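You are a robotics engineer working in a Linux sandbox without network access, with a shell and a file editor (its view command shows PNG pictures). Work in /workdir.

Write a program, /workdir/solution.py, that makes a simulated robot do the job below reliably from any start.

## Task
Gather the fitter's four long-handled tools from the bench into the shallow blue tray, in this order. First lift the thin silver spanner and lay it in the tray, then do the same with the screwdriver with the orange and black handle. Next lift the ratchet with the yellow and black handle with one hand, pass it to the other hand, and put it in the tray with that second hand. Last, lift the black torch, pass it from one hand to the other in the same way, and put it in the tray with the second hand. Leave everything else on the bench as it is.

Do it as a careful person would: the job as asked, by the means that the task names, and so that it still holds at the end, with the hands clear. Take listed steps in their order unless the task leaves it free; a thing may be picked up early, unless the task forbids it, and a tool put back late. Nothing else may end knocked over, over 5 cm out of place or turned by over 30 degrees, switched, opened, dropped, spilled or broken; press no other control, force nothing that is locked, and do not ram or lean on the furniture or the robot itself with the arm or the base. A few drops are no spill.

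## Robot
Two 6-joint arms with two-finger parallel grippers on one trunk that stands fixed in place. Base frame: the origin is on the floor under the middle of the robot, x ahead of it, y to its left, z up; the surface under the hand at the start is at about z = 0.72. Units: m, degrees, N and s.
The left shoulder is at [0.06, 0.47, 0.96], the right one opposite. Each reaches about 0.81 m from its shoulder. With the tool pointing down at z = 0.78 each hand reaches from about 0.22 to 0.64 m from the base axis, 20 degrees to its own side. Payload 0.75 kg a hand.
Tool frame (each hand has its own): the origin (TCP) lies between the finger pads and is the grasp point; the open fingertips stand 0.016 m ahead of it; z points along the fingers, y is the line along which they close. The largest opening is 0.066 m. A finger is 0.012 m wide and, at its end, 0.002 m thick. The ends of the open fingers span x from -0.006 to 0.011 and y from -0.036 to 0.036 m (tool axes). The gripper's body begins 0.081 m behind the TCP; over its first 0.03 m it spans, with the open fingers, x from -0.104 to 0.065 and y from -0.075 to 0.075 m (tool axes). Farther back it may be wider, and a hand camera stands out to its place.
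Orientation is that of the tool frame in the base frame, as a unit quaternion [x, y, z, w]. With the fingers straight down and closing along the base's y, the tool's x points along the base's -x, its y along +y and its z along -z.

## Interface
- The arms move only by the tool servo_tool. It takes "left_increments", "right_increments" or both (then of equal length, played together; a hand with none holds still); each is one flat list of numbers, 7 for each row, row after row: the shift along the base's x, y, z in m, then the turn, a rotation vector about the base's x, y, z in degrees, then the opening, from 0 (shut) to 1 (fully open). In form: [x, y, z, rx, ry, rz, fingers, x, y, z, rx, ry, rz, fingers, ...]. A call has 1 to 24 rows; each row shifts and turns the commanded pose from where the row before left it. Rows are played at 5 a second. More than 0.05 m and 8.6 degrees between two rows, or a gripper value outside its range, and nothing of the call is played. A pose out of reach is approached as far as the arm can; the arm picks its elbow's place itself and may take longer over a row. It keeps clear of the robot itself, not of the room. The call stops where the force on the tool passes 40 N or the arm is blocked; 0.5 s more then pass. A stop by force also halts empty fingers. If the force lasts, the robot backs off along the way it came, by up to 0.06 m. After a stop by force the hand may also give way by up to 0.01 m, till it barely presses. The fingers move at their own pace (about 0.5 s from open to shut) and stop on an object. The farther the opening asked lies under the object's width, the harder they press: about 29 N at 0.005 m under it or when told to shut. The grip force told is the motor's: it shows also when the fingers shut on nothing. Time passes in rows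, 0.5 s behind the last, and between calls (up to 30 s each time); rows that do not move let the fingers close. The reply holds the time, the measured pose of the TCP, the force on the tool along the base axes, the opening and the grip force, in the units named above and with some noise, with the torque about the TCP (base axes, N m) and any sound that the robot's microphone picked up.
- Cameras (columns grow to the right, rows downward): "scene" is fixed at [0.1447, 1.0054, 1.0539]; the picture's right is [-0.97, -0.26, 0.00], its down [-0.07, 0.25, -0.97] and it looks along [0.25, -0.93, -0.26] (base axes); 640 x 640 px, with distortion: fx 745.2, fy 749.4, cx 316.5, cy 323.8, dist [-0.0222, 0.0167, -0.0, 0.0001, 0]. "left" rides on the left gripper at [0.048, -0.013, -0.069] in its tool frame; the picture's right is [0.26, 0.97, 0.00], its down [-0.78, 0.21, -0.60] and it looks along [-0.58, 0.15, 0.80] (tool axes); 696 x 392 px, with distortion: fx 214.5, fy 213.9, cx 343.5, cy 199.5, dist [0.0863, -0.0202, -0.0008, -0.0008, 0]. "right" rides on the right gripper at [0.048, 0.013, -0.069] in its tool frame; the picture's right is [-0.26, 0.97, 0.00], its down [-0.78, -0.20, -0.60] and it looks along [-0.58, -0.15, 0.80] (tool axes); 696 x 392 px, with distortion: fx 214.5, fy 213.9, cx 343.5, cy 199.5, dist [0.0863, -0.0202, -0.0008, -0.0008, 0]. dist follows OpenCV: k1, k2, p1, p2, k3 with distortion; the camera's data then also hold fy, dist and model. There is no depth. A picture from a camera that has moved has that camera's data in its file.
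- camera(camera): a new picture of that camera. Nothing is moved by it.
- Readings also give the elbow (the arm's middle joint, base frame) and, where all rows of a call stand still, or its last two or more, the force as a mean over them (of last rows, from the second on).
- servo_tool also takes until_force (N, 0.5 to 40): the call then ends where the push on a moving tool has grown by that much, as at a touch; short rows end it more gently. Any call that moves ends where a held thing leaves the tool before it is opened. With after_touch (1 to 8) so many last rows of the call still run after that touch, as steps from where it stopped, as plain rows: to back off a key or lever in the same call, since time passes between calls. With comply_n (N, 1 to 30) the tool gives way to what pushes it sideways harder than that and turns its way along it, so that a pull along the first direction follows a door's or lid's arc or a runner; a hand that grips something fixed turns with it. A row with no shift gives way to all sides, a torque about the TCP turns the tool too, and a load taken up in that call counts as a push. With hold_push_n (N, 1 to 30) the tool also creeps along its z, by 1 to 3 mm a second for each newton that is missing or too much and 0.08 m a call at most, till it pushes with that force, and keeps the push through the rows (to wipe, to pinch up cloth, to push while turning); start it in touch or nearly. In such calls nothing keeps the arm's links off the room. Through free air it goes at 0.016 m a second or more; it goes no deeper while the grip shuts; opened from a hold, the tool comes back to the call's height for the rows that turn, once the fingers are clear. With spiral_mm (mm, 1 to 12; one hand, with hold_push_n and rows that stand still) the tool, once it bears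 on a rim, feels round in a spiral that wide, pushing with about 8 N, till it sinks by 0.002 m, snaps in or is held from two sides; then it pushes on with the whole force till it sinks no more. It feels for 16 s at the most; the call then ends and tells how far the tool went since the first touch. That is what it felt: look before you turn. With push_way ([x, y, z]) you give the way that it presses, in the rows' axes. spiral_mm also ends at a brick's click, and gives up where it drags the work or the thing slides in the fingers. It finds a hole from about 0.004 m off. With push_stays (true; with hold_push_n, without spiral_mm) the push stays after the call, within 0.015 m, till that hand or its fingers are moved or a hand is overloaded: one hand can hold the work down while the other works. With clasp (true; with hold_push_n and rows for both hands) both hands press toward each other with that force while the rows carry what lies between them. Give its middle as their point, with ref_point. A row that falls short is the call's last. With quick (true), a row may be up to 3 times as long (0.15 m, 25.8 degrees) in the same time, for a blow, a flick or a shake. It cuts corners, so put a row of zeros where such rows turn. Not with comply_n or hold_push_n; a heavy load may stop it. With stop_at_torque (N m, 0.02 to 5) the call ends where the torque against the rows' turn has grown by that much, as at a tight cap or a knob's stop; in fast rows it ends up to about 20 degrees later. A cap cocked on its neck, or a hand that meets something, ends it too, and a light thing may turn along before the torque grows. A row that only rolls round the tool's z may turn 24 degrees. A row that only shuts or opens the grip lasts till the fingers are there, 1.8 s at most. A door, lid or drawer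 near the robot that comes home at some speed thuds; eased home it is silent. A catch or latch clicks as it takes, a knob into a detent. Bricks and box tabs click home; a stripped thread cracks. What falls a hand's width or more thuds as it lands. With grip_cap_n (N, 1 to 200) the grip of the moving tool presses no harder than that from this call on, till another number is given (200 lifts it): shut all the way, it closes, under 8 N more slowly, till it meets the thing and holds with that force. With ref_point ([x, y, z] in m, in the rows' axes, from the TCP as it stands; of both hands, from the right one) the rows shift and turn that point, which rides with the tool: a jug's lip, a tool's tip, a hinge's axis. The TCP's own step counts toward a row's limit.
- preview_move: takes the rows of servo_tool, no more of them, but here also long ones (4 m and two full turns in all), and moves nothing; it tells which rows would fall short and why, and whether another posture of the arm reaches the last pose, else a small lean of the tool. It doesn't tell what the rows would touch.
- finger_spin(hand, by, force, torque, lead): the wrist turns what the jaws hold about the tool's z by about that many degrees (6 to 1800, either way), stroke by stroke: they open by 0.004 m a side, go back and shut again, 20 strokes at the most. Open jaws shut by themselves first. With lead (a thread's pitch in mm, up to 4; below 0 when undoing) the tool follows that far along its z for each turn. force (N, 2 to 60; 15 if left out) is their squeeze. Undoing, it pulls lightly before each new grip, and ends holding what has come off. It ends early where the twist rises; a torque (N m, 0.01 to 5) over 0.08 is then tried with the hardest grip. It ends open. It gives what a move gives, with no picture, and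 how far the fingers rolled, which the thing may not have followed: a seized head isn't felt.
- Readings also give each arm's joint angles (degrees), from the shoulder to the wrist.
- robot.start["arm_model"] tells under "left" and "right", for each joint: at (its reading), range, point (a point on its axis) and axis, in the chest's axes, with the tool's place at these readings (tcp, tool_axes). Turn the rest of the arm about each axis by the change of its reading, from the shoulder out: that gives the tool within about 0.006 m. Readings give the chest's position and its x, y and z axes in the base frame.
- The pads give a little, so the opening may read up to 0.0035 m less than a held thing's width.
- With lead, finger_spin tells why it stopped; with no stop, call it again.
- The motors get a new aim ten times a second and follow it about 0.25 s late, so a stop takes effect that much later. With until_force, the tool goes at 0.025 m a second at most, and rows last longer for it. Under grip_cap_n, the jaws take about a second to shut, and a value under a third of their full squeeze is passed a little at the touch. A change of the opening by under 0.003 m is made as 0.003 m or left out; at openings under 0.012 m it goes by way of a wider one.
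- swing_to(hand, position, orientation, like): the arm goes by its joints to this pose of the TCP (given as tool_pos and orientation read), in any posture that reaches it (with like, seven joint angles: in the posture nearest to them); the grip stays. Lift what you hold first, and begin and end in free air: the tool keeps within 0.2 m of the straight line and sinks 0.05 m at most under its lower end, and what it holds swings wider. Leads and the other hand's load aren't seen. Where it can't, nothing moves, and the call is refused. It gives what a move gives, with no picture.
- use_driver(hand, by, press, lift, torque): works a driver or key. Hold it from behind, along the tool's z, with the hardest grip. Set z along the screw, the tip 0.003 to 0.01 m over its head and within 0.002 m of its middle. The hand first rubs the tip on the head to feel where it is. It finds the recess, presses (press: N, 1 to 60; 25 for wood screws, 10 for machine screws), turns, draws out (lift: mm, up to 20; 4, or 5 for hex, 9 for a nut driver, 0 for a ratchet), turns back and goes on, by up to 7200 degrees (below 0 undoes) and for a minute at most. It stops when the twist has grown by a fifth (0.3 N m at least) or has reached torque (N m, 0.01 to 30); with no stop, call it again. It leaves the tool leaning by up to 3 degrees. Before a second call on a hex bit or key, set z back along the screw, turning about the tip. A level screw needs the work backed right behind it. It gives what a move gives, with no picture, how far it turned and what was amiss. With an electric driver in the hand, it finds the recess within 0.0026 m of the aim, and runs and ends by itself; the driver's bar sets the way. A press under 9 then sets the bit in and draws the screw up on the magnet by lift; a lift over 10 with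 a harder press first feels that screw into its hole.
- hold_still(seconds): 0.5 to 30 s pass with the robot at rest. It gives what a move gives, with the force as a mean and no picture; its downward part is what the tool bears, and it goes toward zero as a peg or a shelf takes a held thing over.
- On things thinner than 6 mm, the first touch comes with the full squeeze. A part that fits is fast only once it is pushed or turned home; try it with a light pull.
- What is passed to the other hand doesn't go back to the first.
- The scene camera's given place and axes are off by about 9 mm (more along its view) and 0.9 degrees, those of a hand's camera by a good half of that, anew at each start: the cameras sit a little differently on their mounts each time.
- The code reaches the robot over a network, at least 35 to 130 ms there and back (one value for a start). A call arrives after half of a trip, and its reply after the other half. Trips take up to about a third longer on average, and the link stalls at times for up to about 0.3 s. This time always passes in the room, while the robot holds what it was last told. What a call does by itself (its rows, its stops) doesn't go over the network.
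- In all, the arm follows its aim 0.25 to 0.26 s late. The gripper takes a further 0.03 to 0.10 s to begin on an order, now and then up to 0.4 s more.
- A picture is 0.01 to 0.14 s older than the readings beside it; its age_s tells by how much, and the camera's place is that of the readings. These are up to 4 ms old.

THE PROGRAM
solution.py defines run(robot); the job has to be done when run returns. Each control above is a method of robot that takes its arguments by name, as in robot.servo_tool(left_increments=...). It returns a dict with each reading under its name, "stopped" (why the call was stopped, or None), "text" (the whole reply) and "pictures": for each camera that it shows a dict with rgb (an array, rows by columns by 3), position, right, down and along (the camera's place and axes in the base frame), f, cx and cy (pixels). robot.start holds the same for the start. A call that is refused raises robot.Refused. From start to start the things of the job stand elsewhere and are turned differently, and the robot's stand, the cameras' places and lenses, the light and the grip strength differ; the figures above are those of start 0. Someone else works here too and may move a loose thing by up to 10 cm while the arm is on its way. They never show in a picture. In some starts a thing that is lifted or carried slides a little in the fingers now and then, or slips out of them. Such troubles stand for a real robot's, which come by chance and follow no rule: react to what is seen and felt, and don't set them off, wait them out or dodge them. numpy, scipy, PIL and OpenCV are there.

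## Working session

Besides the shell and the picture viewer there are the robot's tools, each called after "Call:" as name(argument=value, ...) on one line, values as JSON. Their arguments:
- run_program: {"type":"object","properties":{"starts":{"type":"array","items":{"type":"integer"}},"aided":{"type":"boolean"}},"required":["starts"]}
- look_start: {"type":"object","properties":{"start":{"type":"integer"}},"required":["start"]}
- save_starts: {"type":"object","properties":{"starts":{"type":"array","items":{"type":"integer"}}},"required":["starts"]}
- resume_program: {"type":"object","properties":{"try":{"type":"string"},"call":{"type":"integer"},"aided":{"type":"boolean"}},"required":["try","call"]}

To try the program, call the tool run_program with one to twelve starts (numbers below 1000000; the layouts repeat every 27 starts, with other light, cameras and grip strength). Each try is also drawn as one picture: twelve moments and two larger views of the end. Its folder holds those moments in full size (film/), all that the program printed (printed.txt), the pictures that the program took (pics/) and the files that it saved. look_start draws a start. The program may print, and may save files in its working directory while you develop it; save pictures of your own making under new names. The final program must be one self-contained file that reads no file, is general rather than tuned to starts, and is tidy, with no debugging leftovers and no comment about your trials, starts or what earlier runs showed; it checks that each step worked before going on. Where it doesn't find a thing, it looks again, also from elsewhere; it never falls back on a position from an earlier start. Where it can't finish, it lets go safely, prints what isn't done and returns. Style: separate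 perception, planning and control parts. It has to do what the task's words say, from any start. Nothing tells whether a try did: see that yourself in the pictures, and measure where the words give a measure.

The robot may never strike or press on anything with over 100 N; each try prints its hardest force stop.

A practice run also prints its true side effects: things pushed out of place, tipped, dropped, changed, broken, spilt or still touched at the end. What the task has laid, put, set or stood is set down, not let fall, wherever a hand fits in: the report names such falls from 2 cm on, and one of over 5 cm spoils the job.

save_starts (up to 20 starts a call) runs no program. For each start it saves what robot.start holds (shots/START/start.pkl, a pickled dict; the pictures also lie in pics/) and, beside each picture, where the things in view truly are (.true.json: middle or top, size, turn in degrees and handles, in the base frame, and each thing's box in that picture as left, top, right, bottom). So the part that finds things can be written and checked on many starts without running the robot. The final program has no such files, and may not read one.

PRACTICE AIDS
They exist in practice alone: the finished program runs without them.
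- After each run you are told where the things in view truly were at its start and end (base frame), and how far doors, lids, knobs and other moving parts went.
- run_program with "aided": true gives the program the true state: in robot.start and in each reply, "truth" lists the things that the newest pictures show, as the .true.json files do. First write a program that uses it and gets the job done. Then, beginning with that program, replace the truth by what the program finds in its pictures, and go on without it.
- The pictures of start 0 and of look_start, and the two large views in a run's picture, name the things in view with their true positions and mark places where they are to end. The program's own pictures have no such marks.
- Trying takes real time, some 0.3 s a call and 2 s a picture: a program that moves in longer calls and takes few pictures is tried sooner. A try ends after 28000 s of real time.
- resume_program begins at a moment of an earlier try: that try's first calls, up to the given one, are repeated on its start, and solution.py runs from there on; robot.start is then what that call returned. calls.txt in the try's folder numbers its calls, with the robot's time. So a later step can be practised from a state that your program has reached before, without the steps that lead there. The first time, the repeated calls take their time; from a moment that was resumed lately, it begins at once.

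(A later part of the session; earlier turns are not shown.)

```bash
cd /workdir; mkdir -p dev; cat > dev/summ.py <<'E'
import json,pickle,numpy as np
for s in range(40):
    T={}
    for c in ['scene','left','right']:
        for t in json.load(open(f'shots/{s}/pics/000_{c}.true.json'))['things']:
            if 'centre' in t: T[t['name']]=t
    d=pickle.load(open(f'shots/{s}/start.pkl','rb'))
    print('==',s,d['left_tool_pos'],d['right_tool_pos'],d['chest position'],d['pictures']['scene']['position'], d['pictures']['left']['f'],d['pictures']['right']['f'])
    for n,t in T.items():
        if 'drawer' in n or 'trigger' in n: continue
        if n in('spanner','cross screwdriver','ratchet','torch','work tray') or 'screwd' in n or s<3:
            print('   ',n,t['centre'],t.get('size'),t.get('yaw'),t.get('tilt'),t.get('foot_top_z'),t.get('handles'))
    print('    others',[(n,t['centre'][:2]) for n,t in T.items() if n not in('spanner','cross screwdriver','ratchet','torch','work tray') and 'drawer' not in n and 'trigger' not in n])
E
python3 dev/summ.py | head -200
```

```text
== 0 [0.4524, 0.3019, 0.9982] [0.3312, -0.125, 0.9819] [-0.0, -0.0, 0.9601] [0.1447 1.0054 1.0539] 214.5 214.5
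    spanner [0.32, -0.409, 0.724] [0.174, 0.03, 0.009] 111.0 1 [0.718, 0.729] [[0.32, -0.408, 0.724]]
    cross screwdriver [0.466, 0.277, 0.735] [0.204, 0.034, 0.031] -156.0 0 [0.72, 0.751] [[0.517, 0.3, 0.735]]
    ratchet [0.49, 0.113, 0.736] [0.199, 0.034, 0.032] -14.0 0 [0.72, 0.752] [[0.439, 0.126, 0.732]]
    work tray [0.369, -0.113, 0.731] [0.26, 0.15, 0.022] 51.0 0 [0.72, 0.742] None
    torch [0.464, 0.488, 0.742] [0.167, 0.044, 0.044] 80.0 0 [0.72, 0.764] [[0.461, 0.465, 0.738]]
    rubber stamp [0.622, 0.34, 0.759] [0.062, 0.032, 0.078] -80.0 0 [0.72, 0.798] [[0.622, 0.34, 0.781]]
    metal sleeve [0.652, 0.22, 0.755] [0.04, 0.039, 0.07] -90.0 0 [0.72, 0.79] None
    grooved bush [0.65, 0.11, 0.756] [0.052, 0.051, 0.072] -90.0 0 [0.72, 0.792] None
    cleaner spray bottle [0.612, -0.31, 0.832] [0.099, 0.052, 0.225] -60.0 0 [0.72, 0.945] None
    red-taped reject bush [0.63, -0.01, 0.756] [0.052, 0.051, 0.072] -90.0 0 [0.72, 0.792] None
    marker pen [0.705, 0.55, 0.729] [0.135, 0.02, 0.018] -96.0 0 [0.72, 0.738] None
    others [('rubber stamp', [0.622, 0.34]), ('metal sleeve', [0.652, 0.22]), ('grooved bush', [0.65, 0.11]), ('cleaner spray bottle', [0.612, -0.31]), ('red-taped reject bush', [0.63, -0.01]), ('marker pen', [0.705, 0.55])]
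== 1 [0.3373, 0.1069, 0.9991] [0.3636, -0.2073, 1.0365] [-0.0, -0.0001, 0.9601] [0.9267 0.7107 1.1176] 214.5 214.5
    spanner [0.438, -0.379, 0.724] [0.174, 0.03, 0.009] -62.0 1 [0.718, 0.729] [[0.438, -0.38, 0.724]]
    cross screwdriver [0.546, 0.174, 0.735] [0.204, 0.034, 0.031] -94.0 0 [0.72, 0.751] [[0.55, 0.23, 0.735]]
    ratchet [0.374, 0.177, 0.736] [0.199, 0.034, 0.032] -162.0 0 [0.72, 0.752] [[0.424, 0.193, 0.732]]
    work tray [0.395, -0.136, 0.731] [0.26, 0.15, 0.022] 158.0 0 [0.72, 0.742] None
    torch [0.315, 0.382, 0.742] [0.167, 0.044, 0.044] 72.0 0 [0.72, 0.764] [[0.309, 0.36, 0.738]]
    cleaner spray bottle [0.608, -0.31, 0.832] [0.099, 0.052, 0.225] -60.0 0 [0.72, 0.945] None
    grooved bush [0.65, 0.11, 0.756] [0.052, 0.051, 0.072] -90.0 0 [0.72, 0.792] None
    red-taped reject bush [0.63, -0.01, 0.756] [0.052, 0.051, 0.072] -90.0 0 [0.72, 0.792] None
    oil bottle cap [0.618, -0.48, 0.897] [0.039, 0.039, 0.016] -90.0 0 [0.889, 0.905] None
    metal sleeve [0.648, 0.22, 0.755] [0.04, 0.039, 0.07] -90.0 0 [0.72, 0.79] None
    rubber stamp [0.618, 0.34, 0.759] [0.062, 0.032, 0.078] -80.0 0 [0.72, 0.798] [[0.618, 0.34, 0.781]]
    way oil bottle [0.618, -0.48, 0.811] [0.076, 0.074, 0.182] -90.0 0 [0.72, 0.902] None
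    others [('cleaner spray bottle', [0.608, -0.31]), ('grooved bush', [0.65, 0.11]), ('red-taped reject bush', [0.63, -0.01]), ('oil bottle cap', [0.618, -0.48]), ('metal sleeve', [0.648, 0.22]), ('rubber stamp', [0.618, 0.34]), ('way oil bottle', [0.618, -0.48])]
== 2 [0.3383, 0.106, 1.0501] [0.3161, -0.16, 1.0542] [0.0, -0.0, 0.96] [ 1.1575 -0.3461  1.1723] 214.5 214.5
    spanner [0.368, -0.442, 0.724] [0.174, 0.03, 0.009] -175.0 1 [0.718, 0.729] [[0.367, -0.441, 0.724]]
    cross screwdriver [0.43, 0.22, 0.735] [0.204, 0.034, 0.031] 0.0 0 [0.72, 0.751] [[0.374, 0.22, 0.735]]
    ratchet [0.315, 0.081, 0.736] [0.199, 0.034, 0.032] -56.0 0 [0.72, 0.752] [[0.286, 0.125, 0.732]]
    work tray [0.409, -0.168, 0.731] [0.26, 0.15, 0.022] -1.0 0 [0.72, 0.742] None
    torch [0.462, 0.408, 0.742] [0.167, 0.044, 0.044] -128.0 0 [0.72, 0.764] [[0.476, 0.427, 0.738]]
    cleaner spray bottle [0.57, -0.34, 0.832] [0.099, 0.052, 0.225] -60.0 0 [0.72, 0.945] None
    metal sleeve [0.61, 0.19, 0.755] [0.04, 0.039, 0.07] -90.0 0 [0.72, 0.79] None
    grooved bush [0.65, 0.11, 0.756] [0.052, 0.051, 0.072] -90.0 0 [0.72, 0.792] None
    red-taped reject bush [0.63, -0.01, 0.756] [0.052, 0.051, 0.072] -90.0 0 [0.72, 0.792] None
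    rubber stamp [0.58, 0.31, 0.759] [0.062, 0.032, 0.078] -80.0 0 [0.72, 0.798] [[0.58, 0.31, 0.781]]
    others [('cleaner spray bottle', [0.57, -0.34]), ('metal sleeve', [0.61, 0.19]), ('grooved bush', [0.65, 0.11]), ('red-taped reject bush', [0.63, -0.01]), ('rubber stamp', [0.58, 0.31])]
== 3 [0.3307, 0.1271, 1.0353] [0.3718, -0.1914, 0.9982] [0.0001, 0.0002, 0.9598] [0.9807 0.558  1.2222] 214.5 214.5
    spanner [0.254, -0.433, 0.724] [0.174, 0.03, 0.009] 89.0 1 [0.718, 0.729] [[0.255, -0.432, 0.724]]
    cross screwdriver [0.419, 0.339, 0.735] [0.204, 0.034, 0.031] 98.0 0 [0.72, 0.751] [[0.427, 0.283, 0.735]]
    ratchet [0.34, 0.033, 0.736] [0.199, 0.034, 0.032] -51.0 0 [0.72, 0.752] [[0.307, 0.074, 0.732]]
    work tray [0.347, -0.151, 0.731] [0.26, 0.15, 0.022] 3.0 0 [0.72, 0.742] None
    torch [0.262, 0.436, 0.742] [0.167, 0.044, 0.044] -62.0 0 [0.72, 0.764] [[0.25, 0.456, 0.738]]
    others [('cleaner spray bottle', [0.479, -0.31]), ('metal sleeve', [0.519, 0.22]), ('red-taped reject bush', [0.58, -0.01]), ('way oil bottle', [0.489, -0.48]), ('grooved bush', [0.6, 0.11]), ('rubber stamp', [0.489, 0.34]), ('gauge plunger', [0.775, -0.25]), ('parts scale tare button', [0.704, -0.065])]
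== 4 [0.3517, 0.0405, 0.9845] [0.4492, -0.3814, 0.9827] [0.0, -0.0, 0.9603] [0.9254 0.653  1.2251] 214.5 214.5
    spanner [0.38, -0.471, 0.724] [0.174, 0.03, 0.009] 148.0 1 [0.718, 0.729] [[0.38, -0.47, 0.724]]
    cross screwdriver [0.327, 0.187, 0.735] [0.204, 0.034, 0.031] 92.0 0 [0.72, 0.751] [[0.329, 0.131, 0.735]]
    ratchet [0.348, -0.037, 0.736] [0.199, 0.034, 0.032] 34.0 0 [0.72, 0.752] [[0.304, -0.067, 0.732]]
    work tray [0.365, -0.263, 0.731] [0.26, 0.15, 0.022] 13.0 0 [0.72, 0.742] None
    torch [0.355, 0.398, 0.742] [0.167, 0.044, 0.044] -144.0 0 [0.72, 0.764] [[0.374, 0.412, 0.738]]
    others [('cleaner spray bottle', [0.57, -0.412]), ('oil bottle cap', [0.58, -0.581]), ('way oil bottle', [0.58, -0.581]), ('metal sleeve', [0.61, 0.119]), ('red-taped reject bush', [0.63, -0.06]), ('grooved bush', [0.65, 0.06]), ('press ram', [0.8, -0.5]), ('rubber stamp', [0.58, 0.239]), ('gauge plunger', [0.825, -0.3])]
== 5 [0.4383, 0.2449, 0.9579] [0.2848, -0.0548, 1.052] [-0.0001, 0.0001, 0.96] [ 1.0876 -0.2204  1.1671] 214.5 214.5
    spanner [0.451, -0.226, 0.724] [0.174, 0.03, 0.009] 86.0 1 [0.718, 0.729] [[0.452, -0.225, 0.724]]
    cross screwdriver [0.357, 0.207, 0.735] [0.204, 0.034, 0.031] -176.0 0 [0.72, 0.751] [[0.413, 0.211, 0.735]]
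    ratchet [0.531, 0.078, 0.736] [0.199, 0.034, 0.032] 95.0 0 [0.72, 0.752] [[0.536, 0.025, 0.732]]
    work tray [0.297, -0.077, 0.731] [0.26, 0.15, 0.022] 87.0 0 [0.72, 0.742] None
    torch [0.402, 0.383, 0.742] [0.167, 0.044, 0.044] 19.0 0 [0.72, 0.764] [[0.38, 0.375, 0.738]]
    others [('metal sleeve', [0.61, 0.274]), ('rubber stamp', [0.58, 0.394]), ('grooved bush', [0.65, 0.11]), ('red-taped reject bush', [0.63, -0.01]), ('cleaner spray bottle', [0.57, -0.256]), ('white wiper cloth', [0.822, 0.278])]
== 6 [0.4297, 0.3956, 1.058] [0.2887, 0.0085, 0.926] [-0.0001, 0.0, 0.9599] [ 0.7581 -0.6976  1.1462] 214.5 214.5
    spanner [0.352, -0.295, 0.724] [0.174, 0.03, 0.009] 164.0 1 [0.718, 0.729] [[0.351, -0.294, 0.724]]
    cross screwdriver [0.362, 0.359, 0.735] [0.204, 0.034, 0.031] -15.0 0 [0.72, 0.751] [[0.307, 0.373, 0.735]]
    ratchet [0.348, 0.197, 0.736] [0.199, 0.034, 0.032] 29.0 0 [0.72, 0.752] [[0.302, 0.171, 0.732]]
    work tray [0.322, -0.053, 0.731] [0.26, 0.15, 0.022] 109.0 0 [0.72, 0.742] None
    torch [0.421, 0.572, 0.742] [0.167, 0.044, 0.044] 157.0 0 [0.72, 0.764] [[0.443, 0.563, 0.738]]
    others [('rubber stamp', [0.53, 0.429]), ('metal sleeve', [0.56, 0.309]), ('red-taped reject bush', [0.58, -0.01]), ('cleaner spray bottle', [0.52, -0.221]), ('grooved bush', [0.6, 0.11]), ('marker pen', [0.655, 0.55])]
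== 7 [0.3928, 0.3912, 0.9762] [0.29, -0.0071, 1.0383] [-0.0, 0.0001, 0.9599] [0.8739 0.9891 1.0787] 214.5 214.5
    spanner [0.291, -0.347, 0.724] [0.174, 0.03, 0.009] -168.0 1 [0.718, 0.729] [[0.29, -0.347, 0.724]]
    cross screwdriver [0.38, 0.356, 0.735] [0.204, 0.034, 0.031] 0.0 0 [0.72, 0.751] [[0.324, 0.356, 0.735]]
    ratchet [0.429, 0.195, 0.736] [0.199, 0.034, 0.032] 10.0 0 [0.72, 0.752] [[0.377, 0.185, 0.732]]
    work tray [0.301, -0.062, 0.731] [0.26, 0.15, 0.022] -14.0 0 [0.72, 0.742] None
    torch [0.39, 0.615, 0.742] [0.167, 0.044, 0.044] 52.0 0 [0.72, 0.764] [[0.376, 0.596, 0.738]]
    others [('rubber stamp', [0.53, 0.446]), ('metal sleeve', [0.56, 0.326]), ('marker pen', [0.655, 0.5]), ('cleaner spray bottle', [0.52, -0.205]), ('red-taped reject bush', [0.58, -0.06]), ('grooved bush', [0.6, 0.06])]
== 8 [0.3787, 0.1778, 0.993] [0.319, -0.1536, 1.0225] [-0.0, -0.0001, 0.96] [0.6401 0.8691 1.1295] 214.5 214.5
    spanner [0.384, -0.458, 0.724] [0.174, 0.03, 0.009] 58.0 1 [0.718, 0.729] [[0.385, -0.458, 0.724]]
    cross screwdriver [0.338, 0.184, 0.735] [0.204, 0.034, 0.031] -102.0 0 [0.72, 0.751] [[0.35, 0.239, 0.735]]
    ratchet [0.484, 0.146, 0.736] [0.199, 0.034, 0.032] 54.0 0 [0.72, 0.752] [[0.453, 0.103, 0.732]]
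    work tray [0.339, -0.111, 0.731] [0.26, 0.15, 0.022] -1.0 0 [0.72, 0.742] None
    torch [0.411, 0.447, 0.742] [0.167, 0.044, 0.044] 175.0 0 [0.72, 0.764] [[0.434, 0.446, 0.738]]
    others [('metal sleeve', [0.61, 0.229]), ('grooved bush', [0.65, 0.16]), ('rubber stamp', [0.58, 0.349]), ('red-taped reject bush', [0.63, 0.04]), ('cleaner spray bottle', [0.57, -0.302])]
== 9 [0.3439, 0.3589, 1.0512] [0.2879, 0.0244, 0.9254] [0.0002, 0.0001, 0.96] [0.9919 0.9073 1.2087] 214.5 214.5
    spanner [0.395, -0.287, 0.724] [0.174, 0.03, 0.009] 115.0 1 [0.718, 0.729] [[0.395, -0.286, 0.724]]
    cross screwdriver [0.33, 0.401, 0.735] [0.204, 0.034, 0.031] -36.0 0 [0.72, 0.751] [[0.284, 0.434, 0.735]]
    ratchet [0.448, 0.269, 0.736] [0.199, 0.034, 0.032] 173.0 0 [0.72, 0.752] [[0.5, 0.262, 0.732]]
    work tray [0.37, 0.049, 0.731] [0.26, 0.15, 0.022] -161.0 0 [0.72, 0.742] None
    torch [0.388, 0.669, 0.742] [0.167, 0.044, 0.044] 113.0 0 [0.72, 0.764] [[0.398, 0.648, 0.738]]
    others [('cleaner spray bottle', [0.57, -0.132]), ('red-taped reject bush', [0.63, -0.01]), ('metal sleeve', [0.61, 0.398]), ('grooved bush', [0.65, 0.11]), ('rubber stamp', [0.58, 0.518])]
== 10 [0.3113, 0.1689, 1.0508] [0.3703, -0.1929, 0.9937] [0.0, 0.0001, 0.9599] [0.793  0.7802 1.2959] 214.5 214.5
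    spanner [0.355, -0.425, 0.724] [0.174, 0.03, 0.009] 116.0 1 [0.718, 0.729] [[0.355, -0.424, 0.724]]
    cross screwdriver [0.297, 0.296, 0.735] [0.204, 0.034, 0.031] -84.0 0 [0.72, 0.751] [[0.291, 0.352, 0.735]]
    ratchet [0.414, 0.174, 0.736] [0.199, 0.034, 0.032] -97.0 0 [0.72, 0.752] [[0.42, 0.226, 0.732]]
    work tray [0.332, -0.17, 0.731] [0.26, 0.15, 0.022] -106.0 0 [0.72, 0.742] None
    torch [0.375, 0.482, 0.742] [0.167, 0.044, 0.044] -143.0 0 [0.72, 0.764] [[0.393, 0.496, 0.738]]
    others [('cleaner spray bottle', [0.52, -0.275]), ('oil bottle cap', [0.53, -0.445]), ('way oil bottle', [0.53, -0.445]), ('red-taped reject bush', [0.58, -0.01]), ('metal sleeve', [0.56, 0.255]), ('gauge plunger', [0.775, -0.25]), ('grooved bush', [0.6, 0.11]), ('rubber stamp', [0.53, 0.375]), ('parts scale tare button', [0.704, -0.065])]
== 11 [0.3657, 0.3495, 0.9503] [0.2885, -0.0249, 1.0005] [-0.0001, 0.0001, 0.9599] [ 1.4994 -0.4508  1.1066] 214.5 214.5
    spanner [0.345, -0.309, 0.724] [0.174, 0.03, 0.009] -10.0 1 [0.718, 0.729] [[0.346, -0.31, 0.724]]
    cross screwdriver [0.38, 0.336, 0.735] [0.204, 0.034, 0.031] 0.0 0 [0.72, 0.751] [[0.324, 0.336, 0.735]]
    ratchet [0.419, 0.207, 0.736] [0.199, 0.034, 0.032] -47.0 0 [0.72, 0.752] [[0.383, 0.246, 0.732]]
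    work tray [0.358, -0.038, 0.731] [0.26, 0.15, 0.022] 159.0 0 [0.72, 0.742] None
    torch [0.414, 0.58, 0.742] [0.167, 0.044, 0.044] -162.0 0 [0.72, 0.764] [[0.436, 0.588, 0.738]]
    others [('rubber stamp', [0.53, 0.426]), ('metal sleeve', [0.56, 0.306]), ('cleaner spray bottle', [0.52, -0.224]), ('red-taped reject bush', [0.58, -0.06]), ('marker pen', [0.655, 0.5]), ('grooved bush', [0.6, 0.06])]
== 12 [0.3527, 0.4105, 1.0555] [0.289, 0.0007, 0.9258] [-0.0001, 0.0001, 0.9602] [0.5905 1.1244 1.0569] 214.5 214.5
    spanner [0.311, -0.256, 0.724] [0.174, 0.03, 0.009] -166.0 1 [0.718, 0.729] [[0.31, -0.256, 0.724]]
    cross screwdriver [0.283, 0.361, 0.735] [0.204, 0.034, 0.031] 176.0 0 [0.72, 0.751] [[0.339, 0.357, 0.735]]
    ratchet [0.492, 0.187, 0.736] [0.199, 0.034, 0.032] -11.0 0 [0.72, 0.752] [[0.44, 0.197, 0.732]]
    work tray [0.372, -0.019, 0.731] [0.26, 0.15, 0.022] 179.0 0 [0.72, 0.742] None
    torch [0.293, 0.585, 0.742] [0.167, 0.044, 0.044] 103.0 0 [0.72, 0.764] [[0.299, 0.562, 0.738]]
    others [('red-taped reject bush', [0.58, -0.01]), ('cleaner spray bottle', [0.52, -0.235]), ('rubber stamp', [0.53, 0.415]), ('grooved bush', [0.6, 0.11]), ('metal sleeve', [0.56, 0.295])]
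== 13 [0.3966, 0.2935, 1.0252] [0.3527, -0.0229, 0.9721] [-0.0001, -0.0001, 0.96] [0.9221 0.666  1.1798] 214.5 214.5
    spanner [0.292, -0.258, 0.724] [0.174, 0.03, 0.009] -155.0 1 [0.718, 0.729] [[0.291, -0.258, 0.724]]
    cross screwdriver [0.477, 0.3, 0.735] [0.204, 0.034, 0.031] 0.0 0 [0.72, 0.751] [[0.421, 0.3, 0.735]]
    ratchet [0.426, 0.176, 0.736] [0.199, 0.034, 0.032] 39.0 0 [0.72, 0.752] [[0.385, 0.142, 0.732]]
    work tray [0.358, -0.001, 0.731] [0.26, 0.15, 0.022] 177.0 0 [0.72, 0.742] None
    torch [0.458, 0.386, 0.742] [0.167, 0.044, 0.044] -159.0 0 [0.72, 0.764] [[0.48, 0.395, 0.738]]
    others [('red-taped reject bush', [0.63, 0.04]), ('rubber stamp', [0.627, 0.39]), ('metal sleeve', [0.657, 0.27]), ('grooved bush', [0.65, 0.16]), ('cleaner spray bottle', [0.617, -0.26])]
== 14 [0.3164, 0.1599, 1.0358] [0.3331, -0.1195, 0.9982] [0.0001, -0.0, 0.9599] [1.0175 0.6197 1.254 ] 214.5 214.5
    spanner [0.418, -0.45, 0.724] [0.174, 0.03, 0.009] 85.0 1 [0.718, 0.729] [[0.419, -0.449, 0.724]]
    cross screwdriver [0.456, 0.376, 0.735] [0.204, 0.034, 0.031] 111.0 0 [0.72, 0.751] [[0.476, 0.323, 0.735]]
    ratchet [0.397, 0.177, 0.736] [0.199, 0.034, 0.032] -171.0 0 [0.72, 0.752] [[0.449, 0.185, 0.732]]
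    work tray [0.314, -0.166, 0.731] [0.26, 0.15, 0.022] 111.0 0 [0.72, 0.742] None
    torch [0.33, 0.458, 0.742] [0.167, 0.044, 0.044] 76.0 0 [0.72, 0.764] [[0.325, 0.435, 0.738]]
    others [('cleaner spray bottle', [0.536, -0.31]), ('metal sleeve', [0.576, 0.22]), ('red-taped reject bush', [0.63, -0.01]), ('rubber stamp', [0.546, 0.34]), ('oil bottle cap', [0.546, -0.48]), ('grooved bush', [0.65, 0.11])]
== 15 [0.3339, 0.1184, 1.0093] [0.3635, -0.2069, 1.0099] [0.0001, 0.0001, 0.9602] [1.0893 0.3636 1.2798] 214.5 214.5
    spanner [0.324, -0.478, 0.724] [0.174, 0.03, 0.009] -14.0 1 [0.718, 0.729] [[0.324, -0.479, 0.724]]
    cross screwdriver [0.458, 0.246, 0.735] [0.204, 0.034, 0.031] 86.0 0 [0.72, 0.751] [[0.454, 0.19, 0.735]]
    ratchet [0.324, 0.128, 0.736] [0.199, 0.034, 0.032] -77.0 0 [0.72, 0.752] [[0.312, 0.18, 0.732]]
    work tray [0.3, -0.207, 0.731] [0.26, 0.15, 0.022] 25.0 0 [0.72, 0.742] None
    torch [0.363, 0.454, 0.742] [0.167, 0.044, 0.044] 170.0 0 [0.72, 0.764] [[0.386, 0.451, 0.738]]
    others [('cleaner spray bottle', [0.52, -0.361]), ('metal sleeve', [0.56, 0.169]), ('grooved bush', [0.6, 0.11]), ('rubber stamp', [0.53, 0.289]), ('red-taped reject bush', [0.58, -0.01]), ('way oil bottle', [0.53, -0.531]), ('gauge plunger', [0.775, -0.25])]
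== 16 [0.3887, 0.4537, 1.0558] [0.2889, -0.0015, 0.9263] [0.0, -0.0, 0.96] [1.0082 0.6612 1.2714] 214.5 214.5
    spanner [0.405, -0.291, 0.724] [0.174, 0.03, 0.009] 11.0 1 [0.718, 0.729] [[0.406, -0.292, 0.724]]
    cross screwdriver [0.381, 0.378, 0.735] [0.204, 0.034, 0.031] 17.0 0 [0.72, 0.751] [[0.327, 0.361, 0.735]]
    ratchet [0.504, 0.253, 0.736] [0.199, 0.034, 0.032] -176.0 0 [0.72, 0.752] [[0.557, 0.257, 0.732]]
    work tray [0.346, 0.024, 0.731] [0.26, 0.15, 0.022] -146.0 0 [0.72, 0.742] None
    torch [0.292, 0.558, 0.742] [0.167, 0.044, 0.044] 169.0 0 [0.72, 0.764] [[0.315, 0.554, 0.738]]
    others [('cleaner spray bottle', [0.57, -0.182]), ('rubber stamp', [0.58, 0.468]), ('red-taped reject bush', [0.63, -0.01]), ('metal sleeve', [0.61, 0.348]), ('grooved bush', [0.65, 0.11])]
== 17 [0.3582, 0.2677, 0.9989] [0.3533, -0.0237, 1.0219] [-0.0, -0.0, 0.9599] [0.8127 0.9193 1.0932] 214.5 214.5
    spanner [0.464, -0.32, 0.724] [0.174, 0.03, 0.009] 102.0 1 [0.718, 0.729] [[0.465, -0.319, 0.724]]
    cross screwdriver [0.48, 0.356, 0.735] [0.204, 0.034, 0.031] 0.0 0 [0.72, 0.751] [[0.424, 0.356, 0.735]]
    ratchet [0.471, 0.195, 0.736] [0.199, 0.034, 0.032] 9.0 0 [0.72, 0.752] [[0.419, 0.187, 0.732]]
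    work tray [0.37, -0.028, 0.731] [0.26, 0.15, 0.022] 114.0 0 [0.72, 0.742] None
    torch [0.518, 0.545, 0.742] [0.167, 0.044, 0.044] -4.0 0 [0.72, 0.764] [[0.495, 0.546, 0.738]]
    others [('metal sleeve', [0.66, 0.326]), ('cleaner spray bottle', [0.62, -0.204]), ('rubber stamp', [0.63, 0.446]), ('red-taped reject bush', [0.68, -0.01]), ('grooved bush', [0.7, 0.11])]
== 18 [0.399, 0.3563, 0.9962] [0.3539, -0.0225, 1.0119] [0.0, -0.0002, 0.9602] [0.2743 1.4035 1.4012] 214.5 214.5
    spanner [0.341, -0.318, 0.724] [0.174, 0.03, 0.009] 132.0 1 [0.718, 0.729] [[0.341, -0.317, 0.724]]
    cross screwdriver [0.279, 0.477, 0.735] [0.204, 0.034, 0.031] -88.0 0 [0.72, 0.751] [[0.277, 0.533, 0.735]]
    ratchet [0.33, 0.157, 0.736] [0.199, 0.034, 0.032] -96.0 0 [0.72, 0.752] [[0.335, 0.21, 0.732]]
    work tray [0.325, -0.089, 0.731] [0.26, 0.15, 0.022] 180.0 0 [0.72, 0.742] None
    torch [0.454, 0.599, 0.742] [0.167, 0.044, 0.044] -131.0 0 [0.72, 0.764] [[0.469, 0.617, 0.738]]
    others [('metal sleeve', [0.56, 0.341]), ('rubber stamp', [0.53, 0.461]), ('cleaner spray bottle', [0.52, -0.19]), ('red-taped reject bush', [0.58, -0.01]), ('grooved bush', [0.6, 0.11]), ('oil bottle cap', [0.53, -0.359]), ('marker pen', [0.655, 0.55]), ('way oil bottle', [0.53, -0.359]), ('parts scale tare button', [0.704, -0.065])]
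== 19 [0.3291, 0.13, 1.0009] [0.325, -0.1404, 1.0393] [0.0001, -0.0, 0.9599] [0.7577 0.7591 1.1548] 214.5 214.5
    spanner [0.43, -0.332, 0.724] [0.174, 0.03, 0.009] -179.0 1 [0.718, 0.729] [[0.429, -0.331, 0.724]]
    cross screwdriver [0.47, 0.233, 0.735] [0.204, 0.034, 0.031] 21.0 0 [0.72, 0.751] [[0.417, 0.213, 0.735]]
    ratchet [0.489, 0.108, 0.736] [0.199, 0.034, 0.032] -161.0 0 [0.72, 0.752] [[0.539, 0.125, 0.732]]
    work tray [0.411, -0.144, 0.731] [0.26, 0.15, 0.022] -107.0 0 [0.72, 0.742] None
    torch [0.373, 0.354, 0.742] [0.167, 0.044, 0.044] 161.0 0 [0.72, 0.764] [[0.395, 0.347, 0.738]]
    others [('metal sleeve', [0.697, 0.17])]
== 20 [0.3961, 0.2863, 1.046] [0.2828, -0.0636, 1.0252] [-0.0001, -0.0001, 0.9601] [1.1033 0.6295 1.1281] 214.5 214.5
    spanner [0.492, -0.35, 0.724] [0.174, 0.03, 0.009] 121.0 1 [0.718, 0.729] [[0.492, -0.349, 0.724]]
    cross screwdriver [0.413, 0.329, 0.735] [0.204, 0.034, 0.031] 122.0 0 [0.72, 0.751] [[0.443, 0.281, 0.735]]
    ratchet [0.41, 0.135, 0.736] [0.199, 0.034, 0.032] 1.0 0 [0.72, 0.752] [[0.357, 0.134, 0.732]]
    work tray [0.444, 0.014, 0.731] [0.26, 0.15, 0.022] -179.0 0 [0.72, 0.742] None
    torch [0.55, 0.416, 0.742] [0.167, 0.044, 0.044] -102.0 0 [0.72, 0.764] [[0.554, 0.439, 0.738]]
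    others [('rubber stamp', [0.63, 0.351]), ('metal sleeve', [0.66, 0.231]), ('grooved bush', [0.7, 0.16])]
== 21 [0.3678, 0.1983, 1.0331] [0.3397, -0.1015, 1.0243] [-0.0002, 0.0001, 0.9599] [0.6374 0.8234 1.2689] 214.5 214.5
    spanner [0.452, -0.457, 0.724] [0.174, 0.03, 0.009] 111.0 1 [0.718, 0.729] [[0.452, -0.456, 0.724]]
    cross screwdriver [0.346, 0.296, 0.735] [0.204, 0.034, 0.031] -1.0 0 [0.72, 0.751] [[0.29, 0.297, 0.735]]
    ratchet [0.325, 0.089, 0.736] [0.199, 0.034, 0.032] -6.0 0 [0.72, 0.752] [[0.272, 0.094, 0.732]]
    work tray [0.356, -0.125, 0.731] [0.26, 0.15, 0.022] -161.0 0 [0.72, 0.742] None
    torch [0.348, 0.415, 0.742] [0.167, 0.044, 0.044] -18.0 0 [0.72, 0.764] [[0.326, 0.422, 0.738]]
    others [('metal sleeve', [0.638, 0.22]), ('rubber stamp', [0.608, 0.34]), ('cleaner spray bottle', [0.598, -0.31]), ('grooved bush', [0.65, 0.11]), ('red-taped reject bush', [0.63, -0.01])]
== 22 [0.3387, 0.2459, 1.0517] [0.2777, -0.0838, 1.0497] [0.0001, 0.0, 0.9601] [1.1591 0.1004 1.2297] 214.5 214.5
    spanner [0.306, -0.404, 0.724] [0.174, 0.03, 0.009] -28.0 1 [0.718, 0.729] [[0.306, -0.405, 0.724]]
    cross screwdriver [0.246, 0.242, 0.735] [0.204, 0.034, 0.031] 78.0 0 [0.72, 0.751] [[0.234, 0.187, 0.735]]
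    ratchet [0.425, 0.156, 0.736] [0.199, 0.034, 0.032] 90.0 0 [0.72, 0.752] [[0.425, 0.103, 0.732]]
    work tray [0.295, -0.057, 0.731] [0.26, 0.15, 0.022] 175.0 0 [0.72, 0.742] None
    torch [0.286, 0.462, 0.742] [0.167, 0.044, 0.044] 128.0 0 [0.72, 0.764] [[0.301, 0.444, 0.738]]
    others [('rubber stamp', [0.53, 0.29]), ('metal sleeve', [0.56, 0.17]), ('grooved bush', [0.6, 0.11]), ('red-taped reject bush', [0.58, -0.01])]
== 23 [0.3302, 0.1283, 1.0476] [0.3888, -0.1518, 0.9675] [-0.0002, 0.0, 0.9599] [0.909 0.716 1.207] 214.5 214.5
    spanner [0.34, -0.486, 0.724] [0.174, 0.03, 0.009] -102.0 1 [0.718, 0.729] [[0.339, -0.487, 0.724]]
    cross screwdriver [0.36, 0.238, 0.735] [0.204, 0.034, 0.031] 164.0 0 [0.72, 0.751] [[0.414, 0.223, 0.735]]
    ratchet [0.381, 0.039, 0.736] [0.199, 0.034, 0.032] 156.0 0 [0.72, 0.752] [[0.429, 0.017, 0.732]]
    work tray [0.396, -0.168, 0.731] [0.26, 0.15, 0.022] 26.0 0 [0.72, 0.742] None
    torch [0.442, 0.449, 0.742] [0.167, 0.044, 0.044] -29.0 0 [0.72, 0.764] [[0.421, 0.46, 0.738]]
    others [('cleaner spray bottle', [0.523, -0.36]), ('red-taped reject bush', [0.63, -0.06]), ('metal sleeve', [0.562, 0.17]), ('grooved bush', [0.65, 0.06]), ('rubber stamp', [0.532, 0.29]), ('oil bottle cap', [0.532, -0.53]), ('parts scale tare button', [0.754, -0.115]), ('way oil bottle', [0.532, -0.53])]
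== 24 [0.2566, 0.3606, 0.9523] [0.2901, 0.0104, 1.0466] [0.0001, 0.0002, 0.9599] [1.0322 0.8065 1.2076] 214.5 214.5
    spanner [0.307, -0.188, 0.724] [0.174, 0.03, 0.009] 102.0 1 [0.718, 0.729] [[0.307, -0.187, 0.724]]
    cross screwdriver [0.502, 0.375, 0.735] [0.204, 0.034, 0.031] 168.0 0 [0.72, 0.751] [[0.557, 0.363, 0.735]]
    ratchet [0.549, 0.299, 0.736] [0.199, 0.034, 0.032] -179.0 0 [0.72, 0.752] [[0.602, 0.3, 0.732]]
    work tray [0.466, 0.122, 0.731] [0.26, 0.15, 0.022] 135.0 0 [0.72, 0.742] None
    torch [0.354, 0.582, 0.742] [0.167, 0.044, 0.044] 171.0 0 [0.72, 0.764] [[0.377, 0.579, 0.738]]
    others [('cleaner spray bottle', [0.62, -0.156]), ('rubber stamp', [0.63, 0.494])]
== 25 [0.3784, 0.437, 0.9822] [0.2882, 0.0253, 0.966] [0.0001, -0.0001, 0.9601] [0.3136 1.1248 1.1998] 214.5 214.5
    spanner [0.405, -0.268, 0.724] [0.174, 0.03, 0.009] -25.0 1 [0.718, 0.729] [[0.405, -0.269, 0.724]]
    cross screwdriver [0.307, 0.391, 0.735] [0.204, 0.034, 0.031] 89.0 0 [0.72, 0.751] [[0.306, 0.335, 0.735]]
    ratchet [0.517, 0.304, 0.736] [0.199, 0.034, 0.032] -5.0 0 [0.72, 0.752] [[0.464, 0.309, 0.732]]
    work tray [0.33, 0.085, 0.731] [0.26, 0.15, 0.022] 116.0 0 [0.72, 0.742] None
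    torch [0.443, 0.628, 0.742] [0.167, 0.044, 0.044] -50.0 0 [0.72, 0.764] [[0.428, 0.645, 0.738]]
    others [('rubber stamp', [0.58, 0.514]), ('metal sleeve', [0.61, 0.394]), ('cleaner spray bottle', [0.57, -0.137]), ('red-taped reject bush', [0.63, -0.01]), ('marker pen', [0.705, 0.55]), ('grooved bush', [0.65, 0.11]), ('oil bottle cap', [0.58, -0.306])]Traceback (most recent call last):
  File "/workdir/dev/summ.py", line 13, in <module>
    print('    others',[(n,t['centre'][:2]) for n,t in T.items() if n not in('spanner','cross screwdriver','ratchet','torch','work tray') and 'drawer' not in n and 'trigger' not in n])
    ~~~~~^^^^^^^^^^^^^^^^^^^^^^^^^^^^^^^^^^^^^^^^^^^^^^^^^^^^^^^^^^^^^^^^^^^^^^^^^^^^^^^^^^^^^^^^^^^^^^^^^^^^^^^^^^^^^^^^^^^^^^^^^^^^^^^^^^^^^^^^^^^^^^^^^^^^^^^^^^^^^^^^^^^^^^^^^^^^^^^
BrokenPipeError: [Errno 32] Broken pipe
```

```bash
cd /workdir; cat > dev/mont.py <<'E'
import cv2,numpy as np,sys
def mont(ims,cols):
    h,w=ims[0].shape[:2]
    while len(ims)%cols: ims.append(np.zeros_like(ims[0]))
    return np.vstack([np.hstack(ims[i:i+cols]) for i in range(0,len(ims),cols)])
if __name__=='__main__':
    for k in range(3):
        ims=[]
        for s in range(k*9,k*9+9):
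            im=cv2.imread(f'shots/{s}/pics/000_scene.png')[140:]
            cv2.putText(im,str(s),(5,25),0,0.9,(0,255,255),2)
            ims.append(im)
        cv2.imwrite(f'dev/m_scene{k}.png',mont(ims,3))
E
python3 dev/mont.py
```

```text
(no output)
```

View /workdir/dev/m_scene0.png

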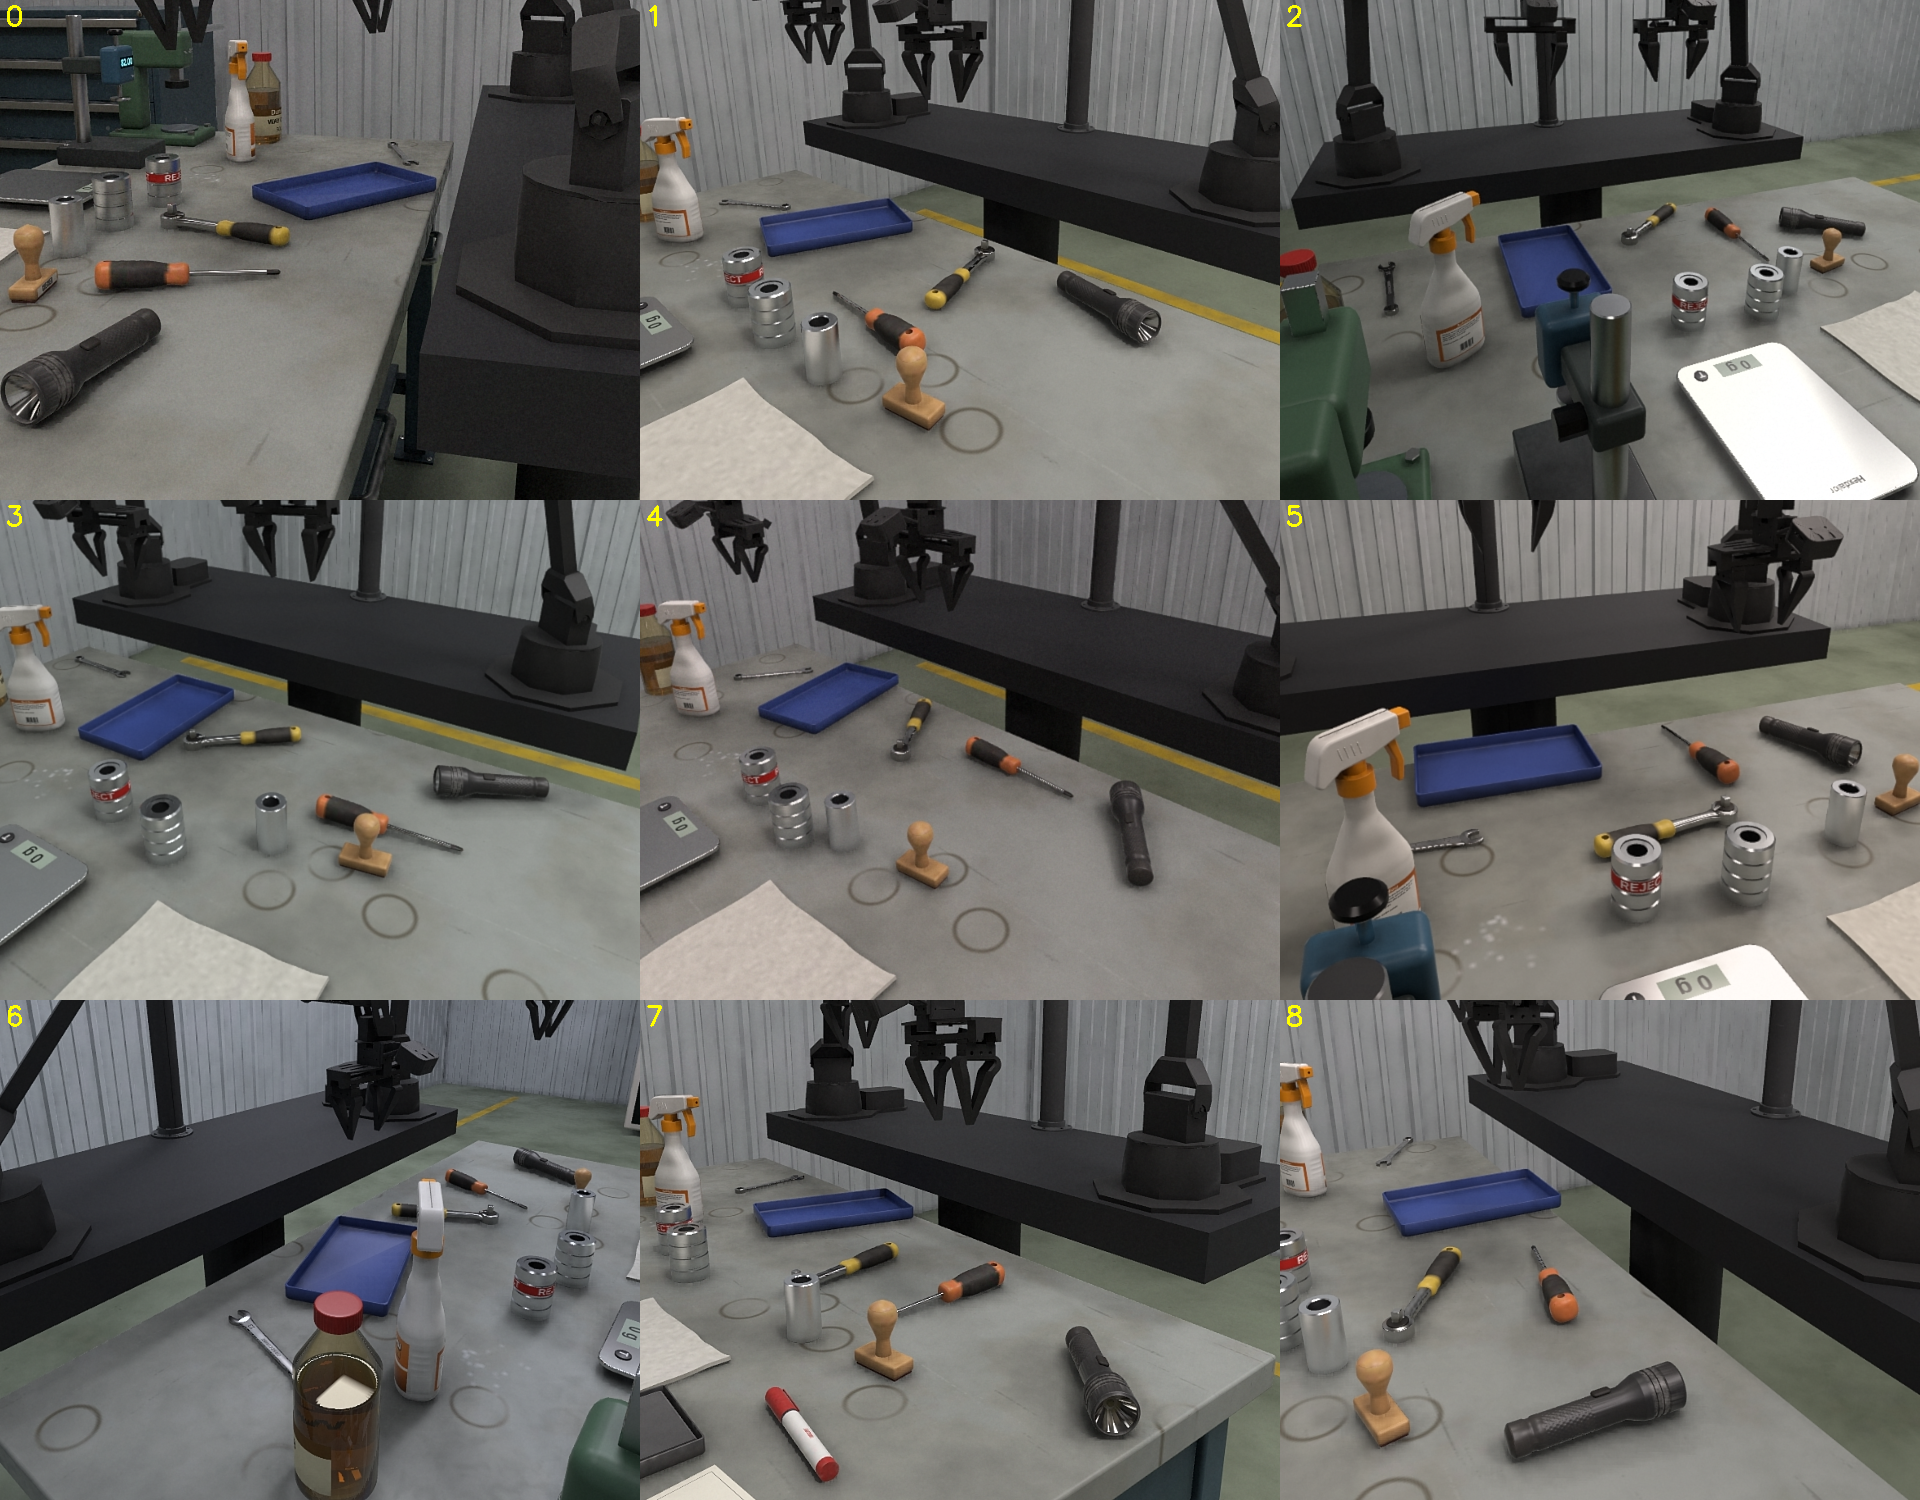

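```bash
cd /workdir; cat > dev/m2.py <<'E'
import cv2,numpy as np,sys
sys.path.insert(0,'dev')
from mont import mont
ims=[]
for s in [1,2,3,6,24,28]:
    for c in ['right','left']:
        im=cv2.imread(f'shots/{s}/pics/000_{c}.png')
        cv2.putText(im,str(s),(5,25),0,0.9,(0,255,255),2)
        ims.append(im)
cv2.imwrite(f'dev/m_hand.png',mont(ims,2))
E
python3 dev/m2.py; python3 dev/summ.py | grep -A6 -E "^== (26|27|28|29) " | cut -c1-220
```

```text
== 26 [0.3297, 0.1295, 0.9941] [0.3875, -0.2232, 1.0129] [-0.0002, 0.0002, 0.96] [ 1.2276 -0.2383  1.2   ] 214.5 214.5
    spanner [0.476, -0.45, 0.724] [0.174, 0.03, 0.009] -108.0 1 [0.718, 0.729] [[0.475, -0.45, 0.724]]
    cross screwdriver [0.408, 0.193, 0.735] [0.204, 0.034, 0.031] -178.0 0 [0.72, 0.751] [[0.464, 0.195, 0.735]]
    ratchet [0.441, 0.058, 0.736] [0.199, 0.034, 0.032] 5.0 0 [0.72, 0.752] [[0.388, 0.053, 0.732]]
    work tray [0.449, -0.166, 0.731] [0.26, 0.15, 0.022] -90.0 0 [0.72, 0.742] None
    torch [0.358, 0.312, 0.742] [0.167, 0.044, 0.044] 55.0 0 [0.72, 0.764] [[0.345, 0.293, 0.738]]
    others [('cleaner spray bottle', [0.62, -0.326]), ('oil bottle cap', [0.63, -0.496]), ('metal sleeve', [0.66, 0.204]), ('red-taped reject bush', [0.68, -0.06]), ('way oil bottle', [0.63, -0.496]), ('rubber stamp', [0
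== 27 [0.3241, 0.1438, 1.0507] [0.3413, -0.0937, 0.9735] [0.0, 0.0, 0.9601] [1.2877 0.0858 1.1649] 214.5 214.5
    spanner [0.32, -0.409, 0.724] [0.174, 0.03, 0.009] 111.0 1 [0.718, 0.729] [[0.32, -0.408, 0.724]]
    cross screwdriver [0.466, 0.277, 0.735] [0.204, 0.034, 0.031] -156.0 0 [0.72, 0.751] [[0.517, 0.3, 0.735]]
    ratchet [0.49, 0.113, 0.736] [0.199, 0.034, 0.032] -14.0 0 [0.72, 0.752] [[0.439, 0.126, 0.732]]
    work tray [0.369, -0.113, 0.731] [0.26, 0.15, 0.022] 51.0 0 [0.72, 0.742] None
    torch [0.464, 0.488, 0.742] [0.167, 0.044, 0.044] 80.0 0 [0.72, 0.764] [[0.461, 0.465, 0.738]]
    others [('red-taped reject bush', [0.63, -0.01]), ('cleaner spray bottle', [0.612, -0.31]), ('grooved bush', [0.65, 0.11])]
== 28 [0.3318, 0.1239, 1.0075] [0.3945, -0.1376, 0.9619] [0.0002, -0.0001, 0.9601] [0.9755 0.6612 1.1303] 214.5 214.5
    spanner [0.438, -0.379, 0.724] [0.174, 0.03, 0.009] -62.0 1 [0.718, 0.729] [[0.438, -0.38, 0.724]]
    cross screwdriver [0.546, 0.174, 0.735] [0.204, 0.034, 0.031] -94.0 0 [0.72, 0.751] [[0.55, 0.23, 0.735]]
    ratchet [0.374, 0.177, 0.736] [0.199, 0.034, 0.032] -162.0 0 [0.72, 0.752] [[0.424, 0.193, 0.732]]
    work tray [0.395, -0.136, 0.731] [0.26, 0.15, 0.022] 158.0 0 [0.72, 0.742] None
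    torch [0.315, 0.382, 0.742] [0.167, 0.044, 0.044] 72.0 0 [0.72, 0.764] [[0.309, 0.36, 0.738]]
    others [('cleaner spray bottle', [0.608, -0.31]), ('red-taped reject bush', [0.63, -0.01]), ('grooved bush', [0.65, 0.11]), ('metal sleeve', [0.648, 0.22]), ('oil bottle cap', [0.618, -0.48]), ('parts scale tare butt
== 29 [0.3414, 0.0952, 1.0295] [0.3691, -0.1959, 0.9957] [-0.0001, 0.0001, 0.96] [1.016  0.5836 1.206 ] 214.5 214.5
    spanner [0.368, -0.442, 0.724] [0.174, 0.03, 0.009] -175.0 1 [0.718, 0.729] [[0.367, -0.441, 0.724]]
    cross screwdriver [0.43, 0.22, 0.735] [0.204, 0.034, 0.031] 0.0 0 [0.72, 0.751] [[0.374, 0.22, 0.735]]
    ratchet [0.315, 0.081, 0.736] [0.199, 0.034, 0.032] -56.0 0 [0.72, 0.752] [[0.286, 0.125, 0.732]]
    work tray [0.409, -0.168, 0.731] [0.26, 0.15, 0.022] -1.0 0 [0.72, 0.742] None
    torch [0.462, 0.408, 0.742] [0.167, 0.044, 0.044] -128.0 0 [0.72, 0.764] [[0.476, 0.427, 0.738]]
    others [('cleaner spray bottle', [0.57, -0.34]), ('oil bottle cap', [0.58, -0.51]), ('metal sleeve', [0.61, 0.19]), ('red-taped reject bush', [0.63, -0.01]), ('grooved bush', [0.65, 0.11]), ('way oil bottle', [0.58, 
```

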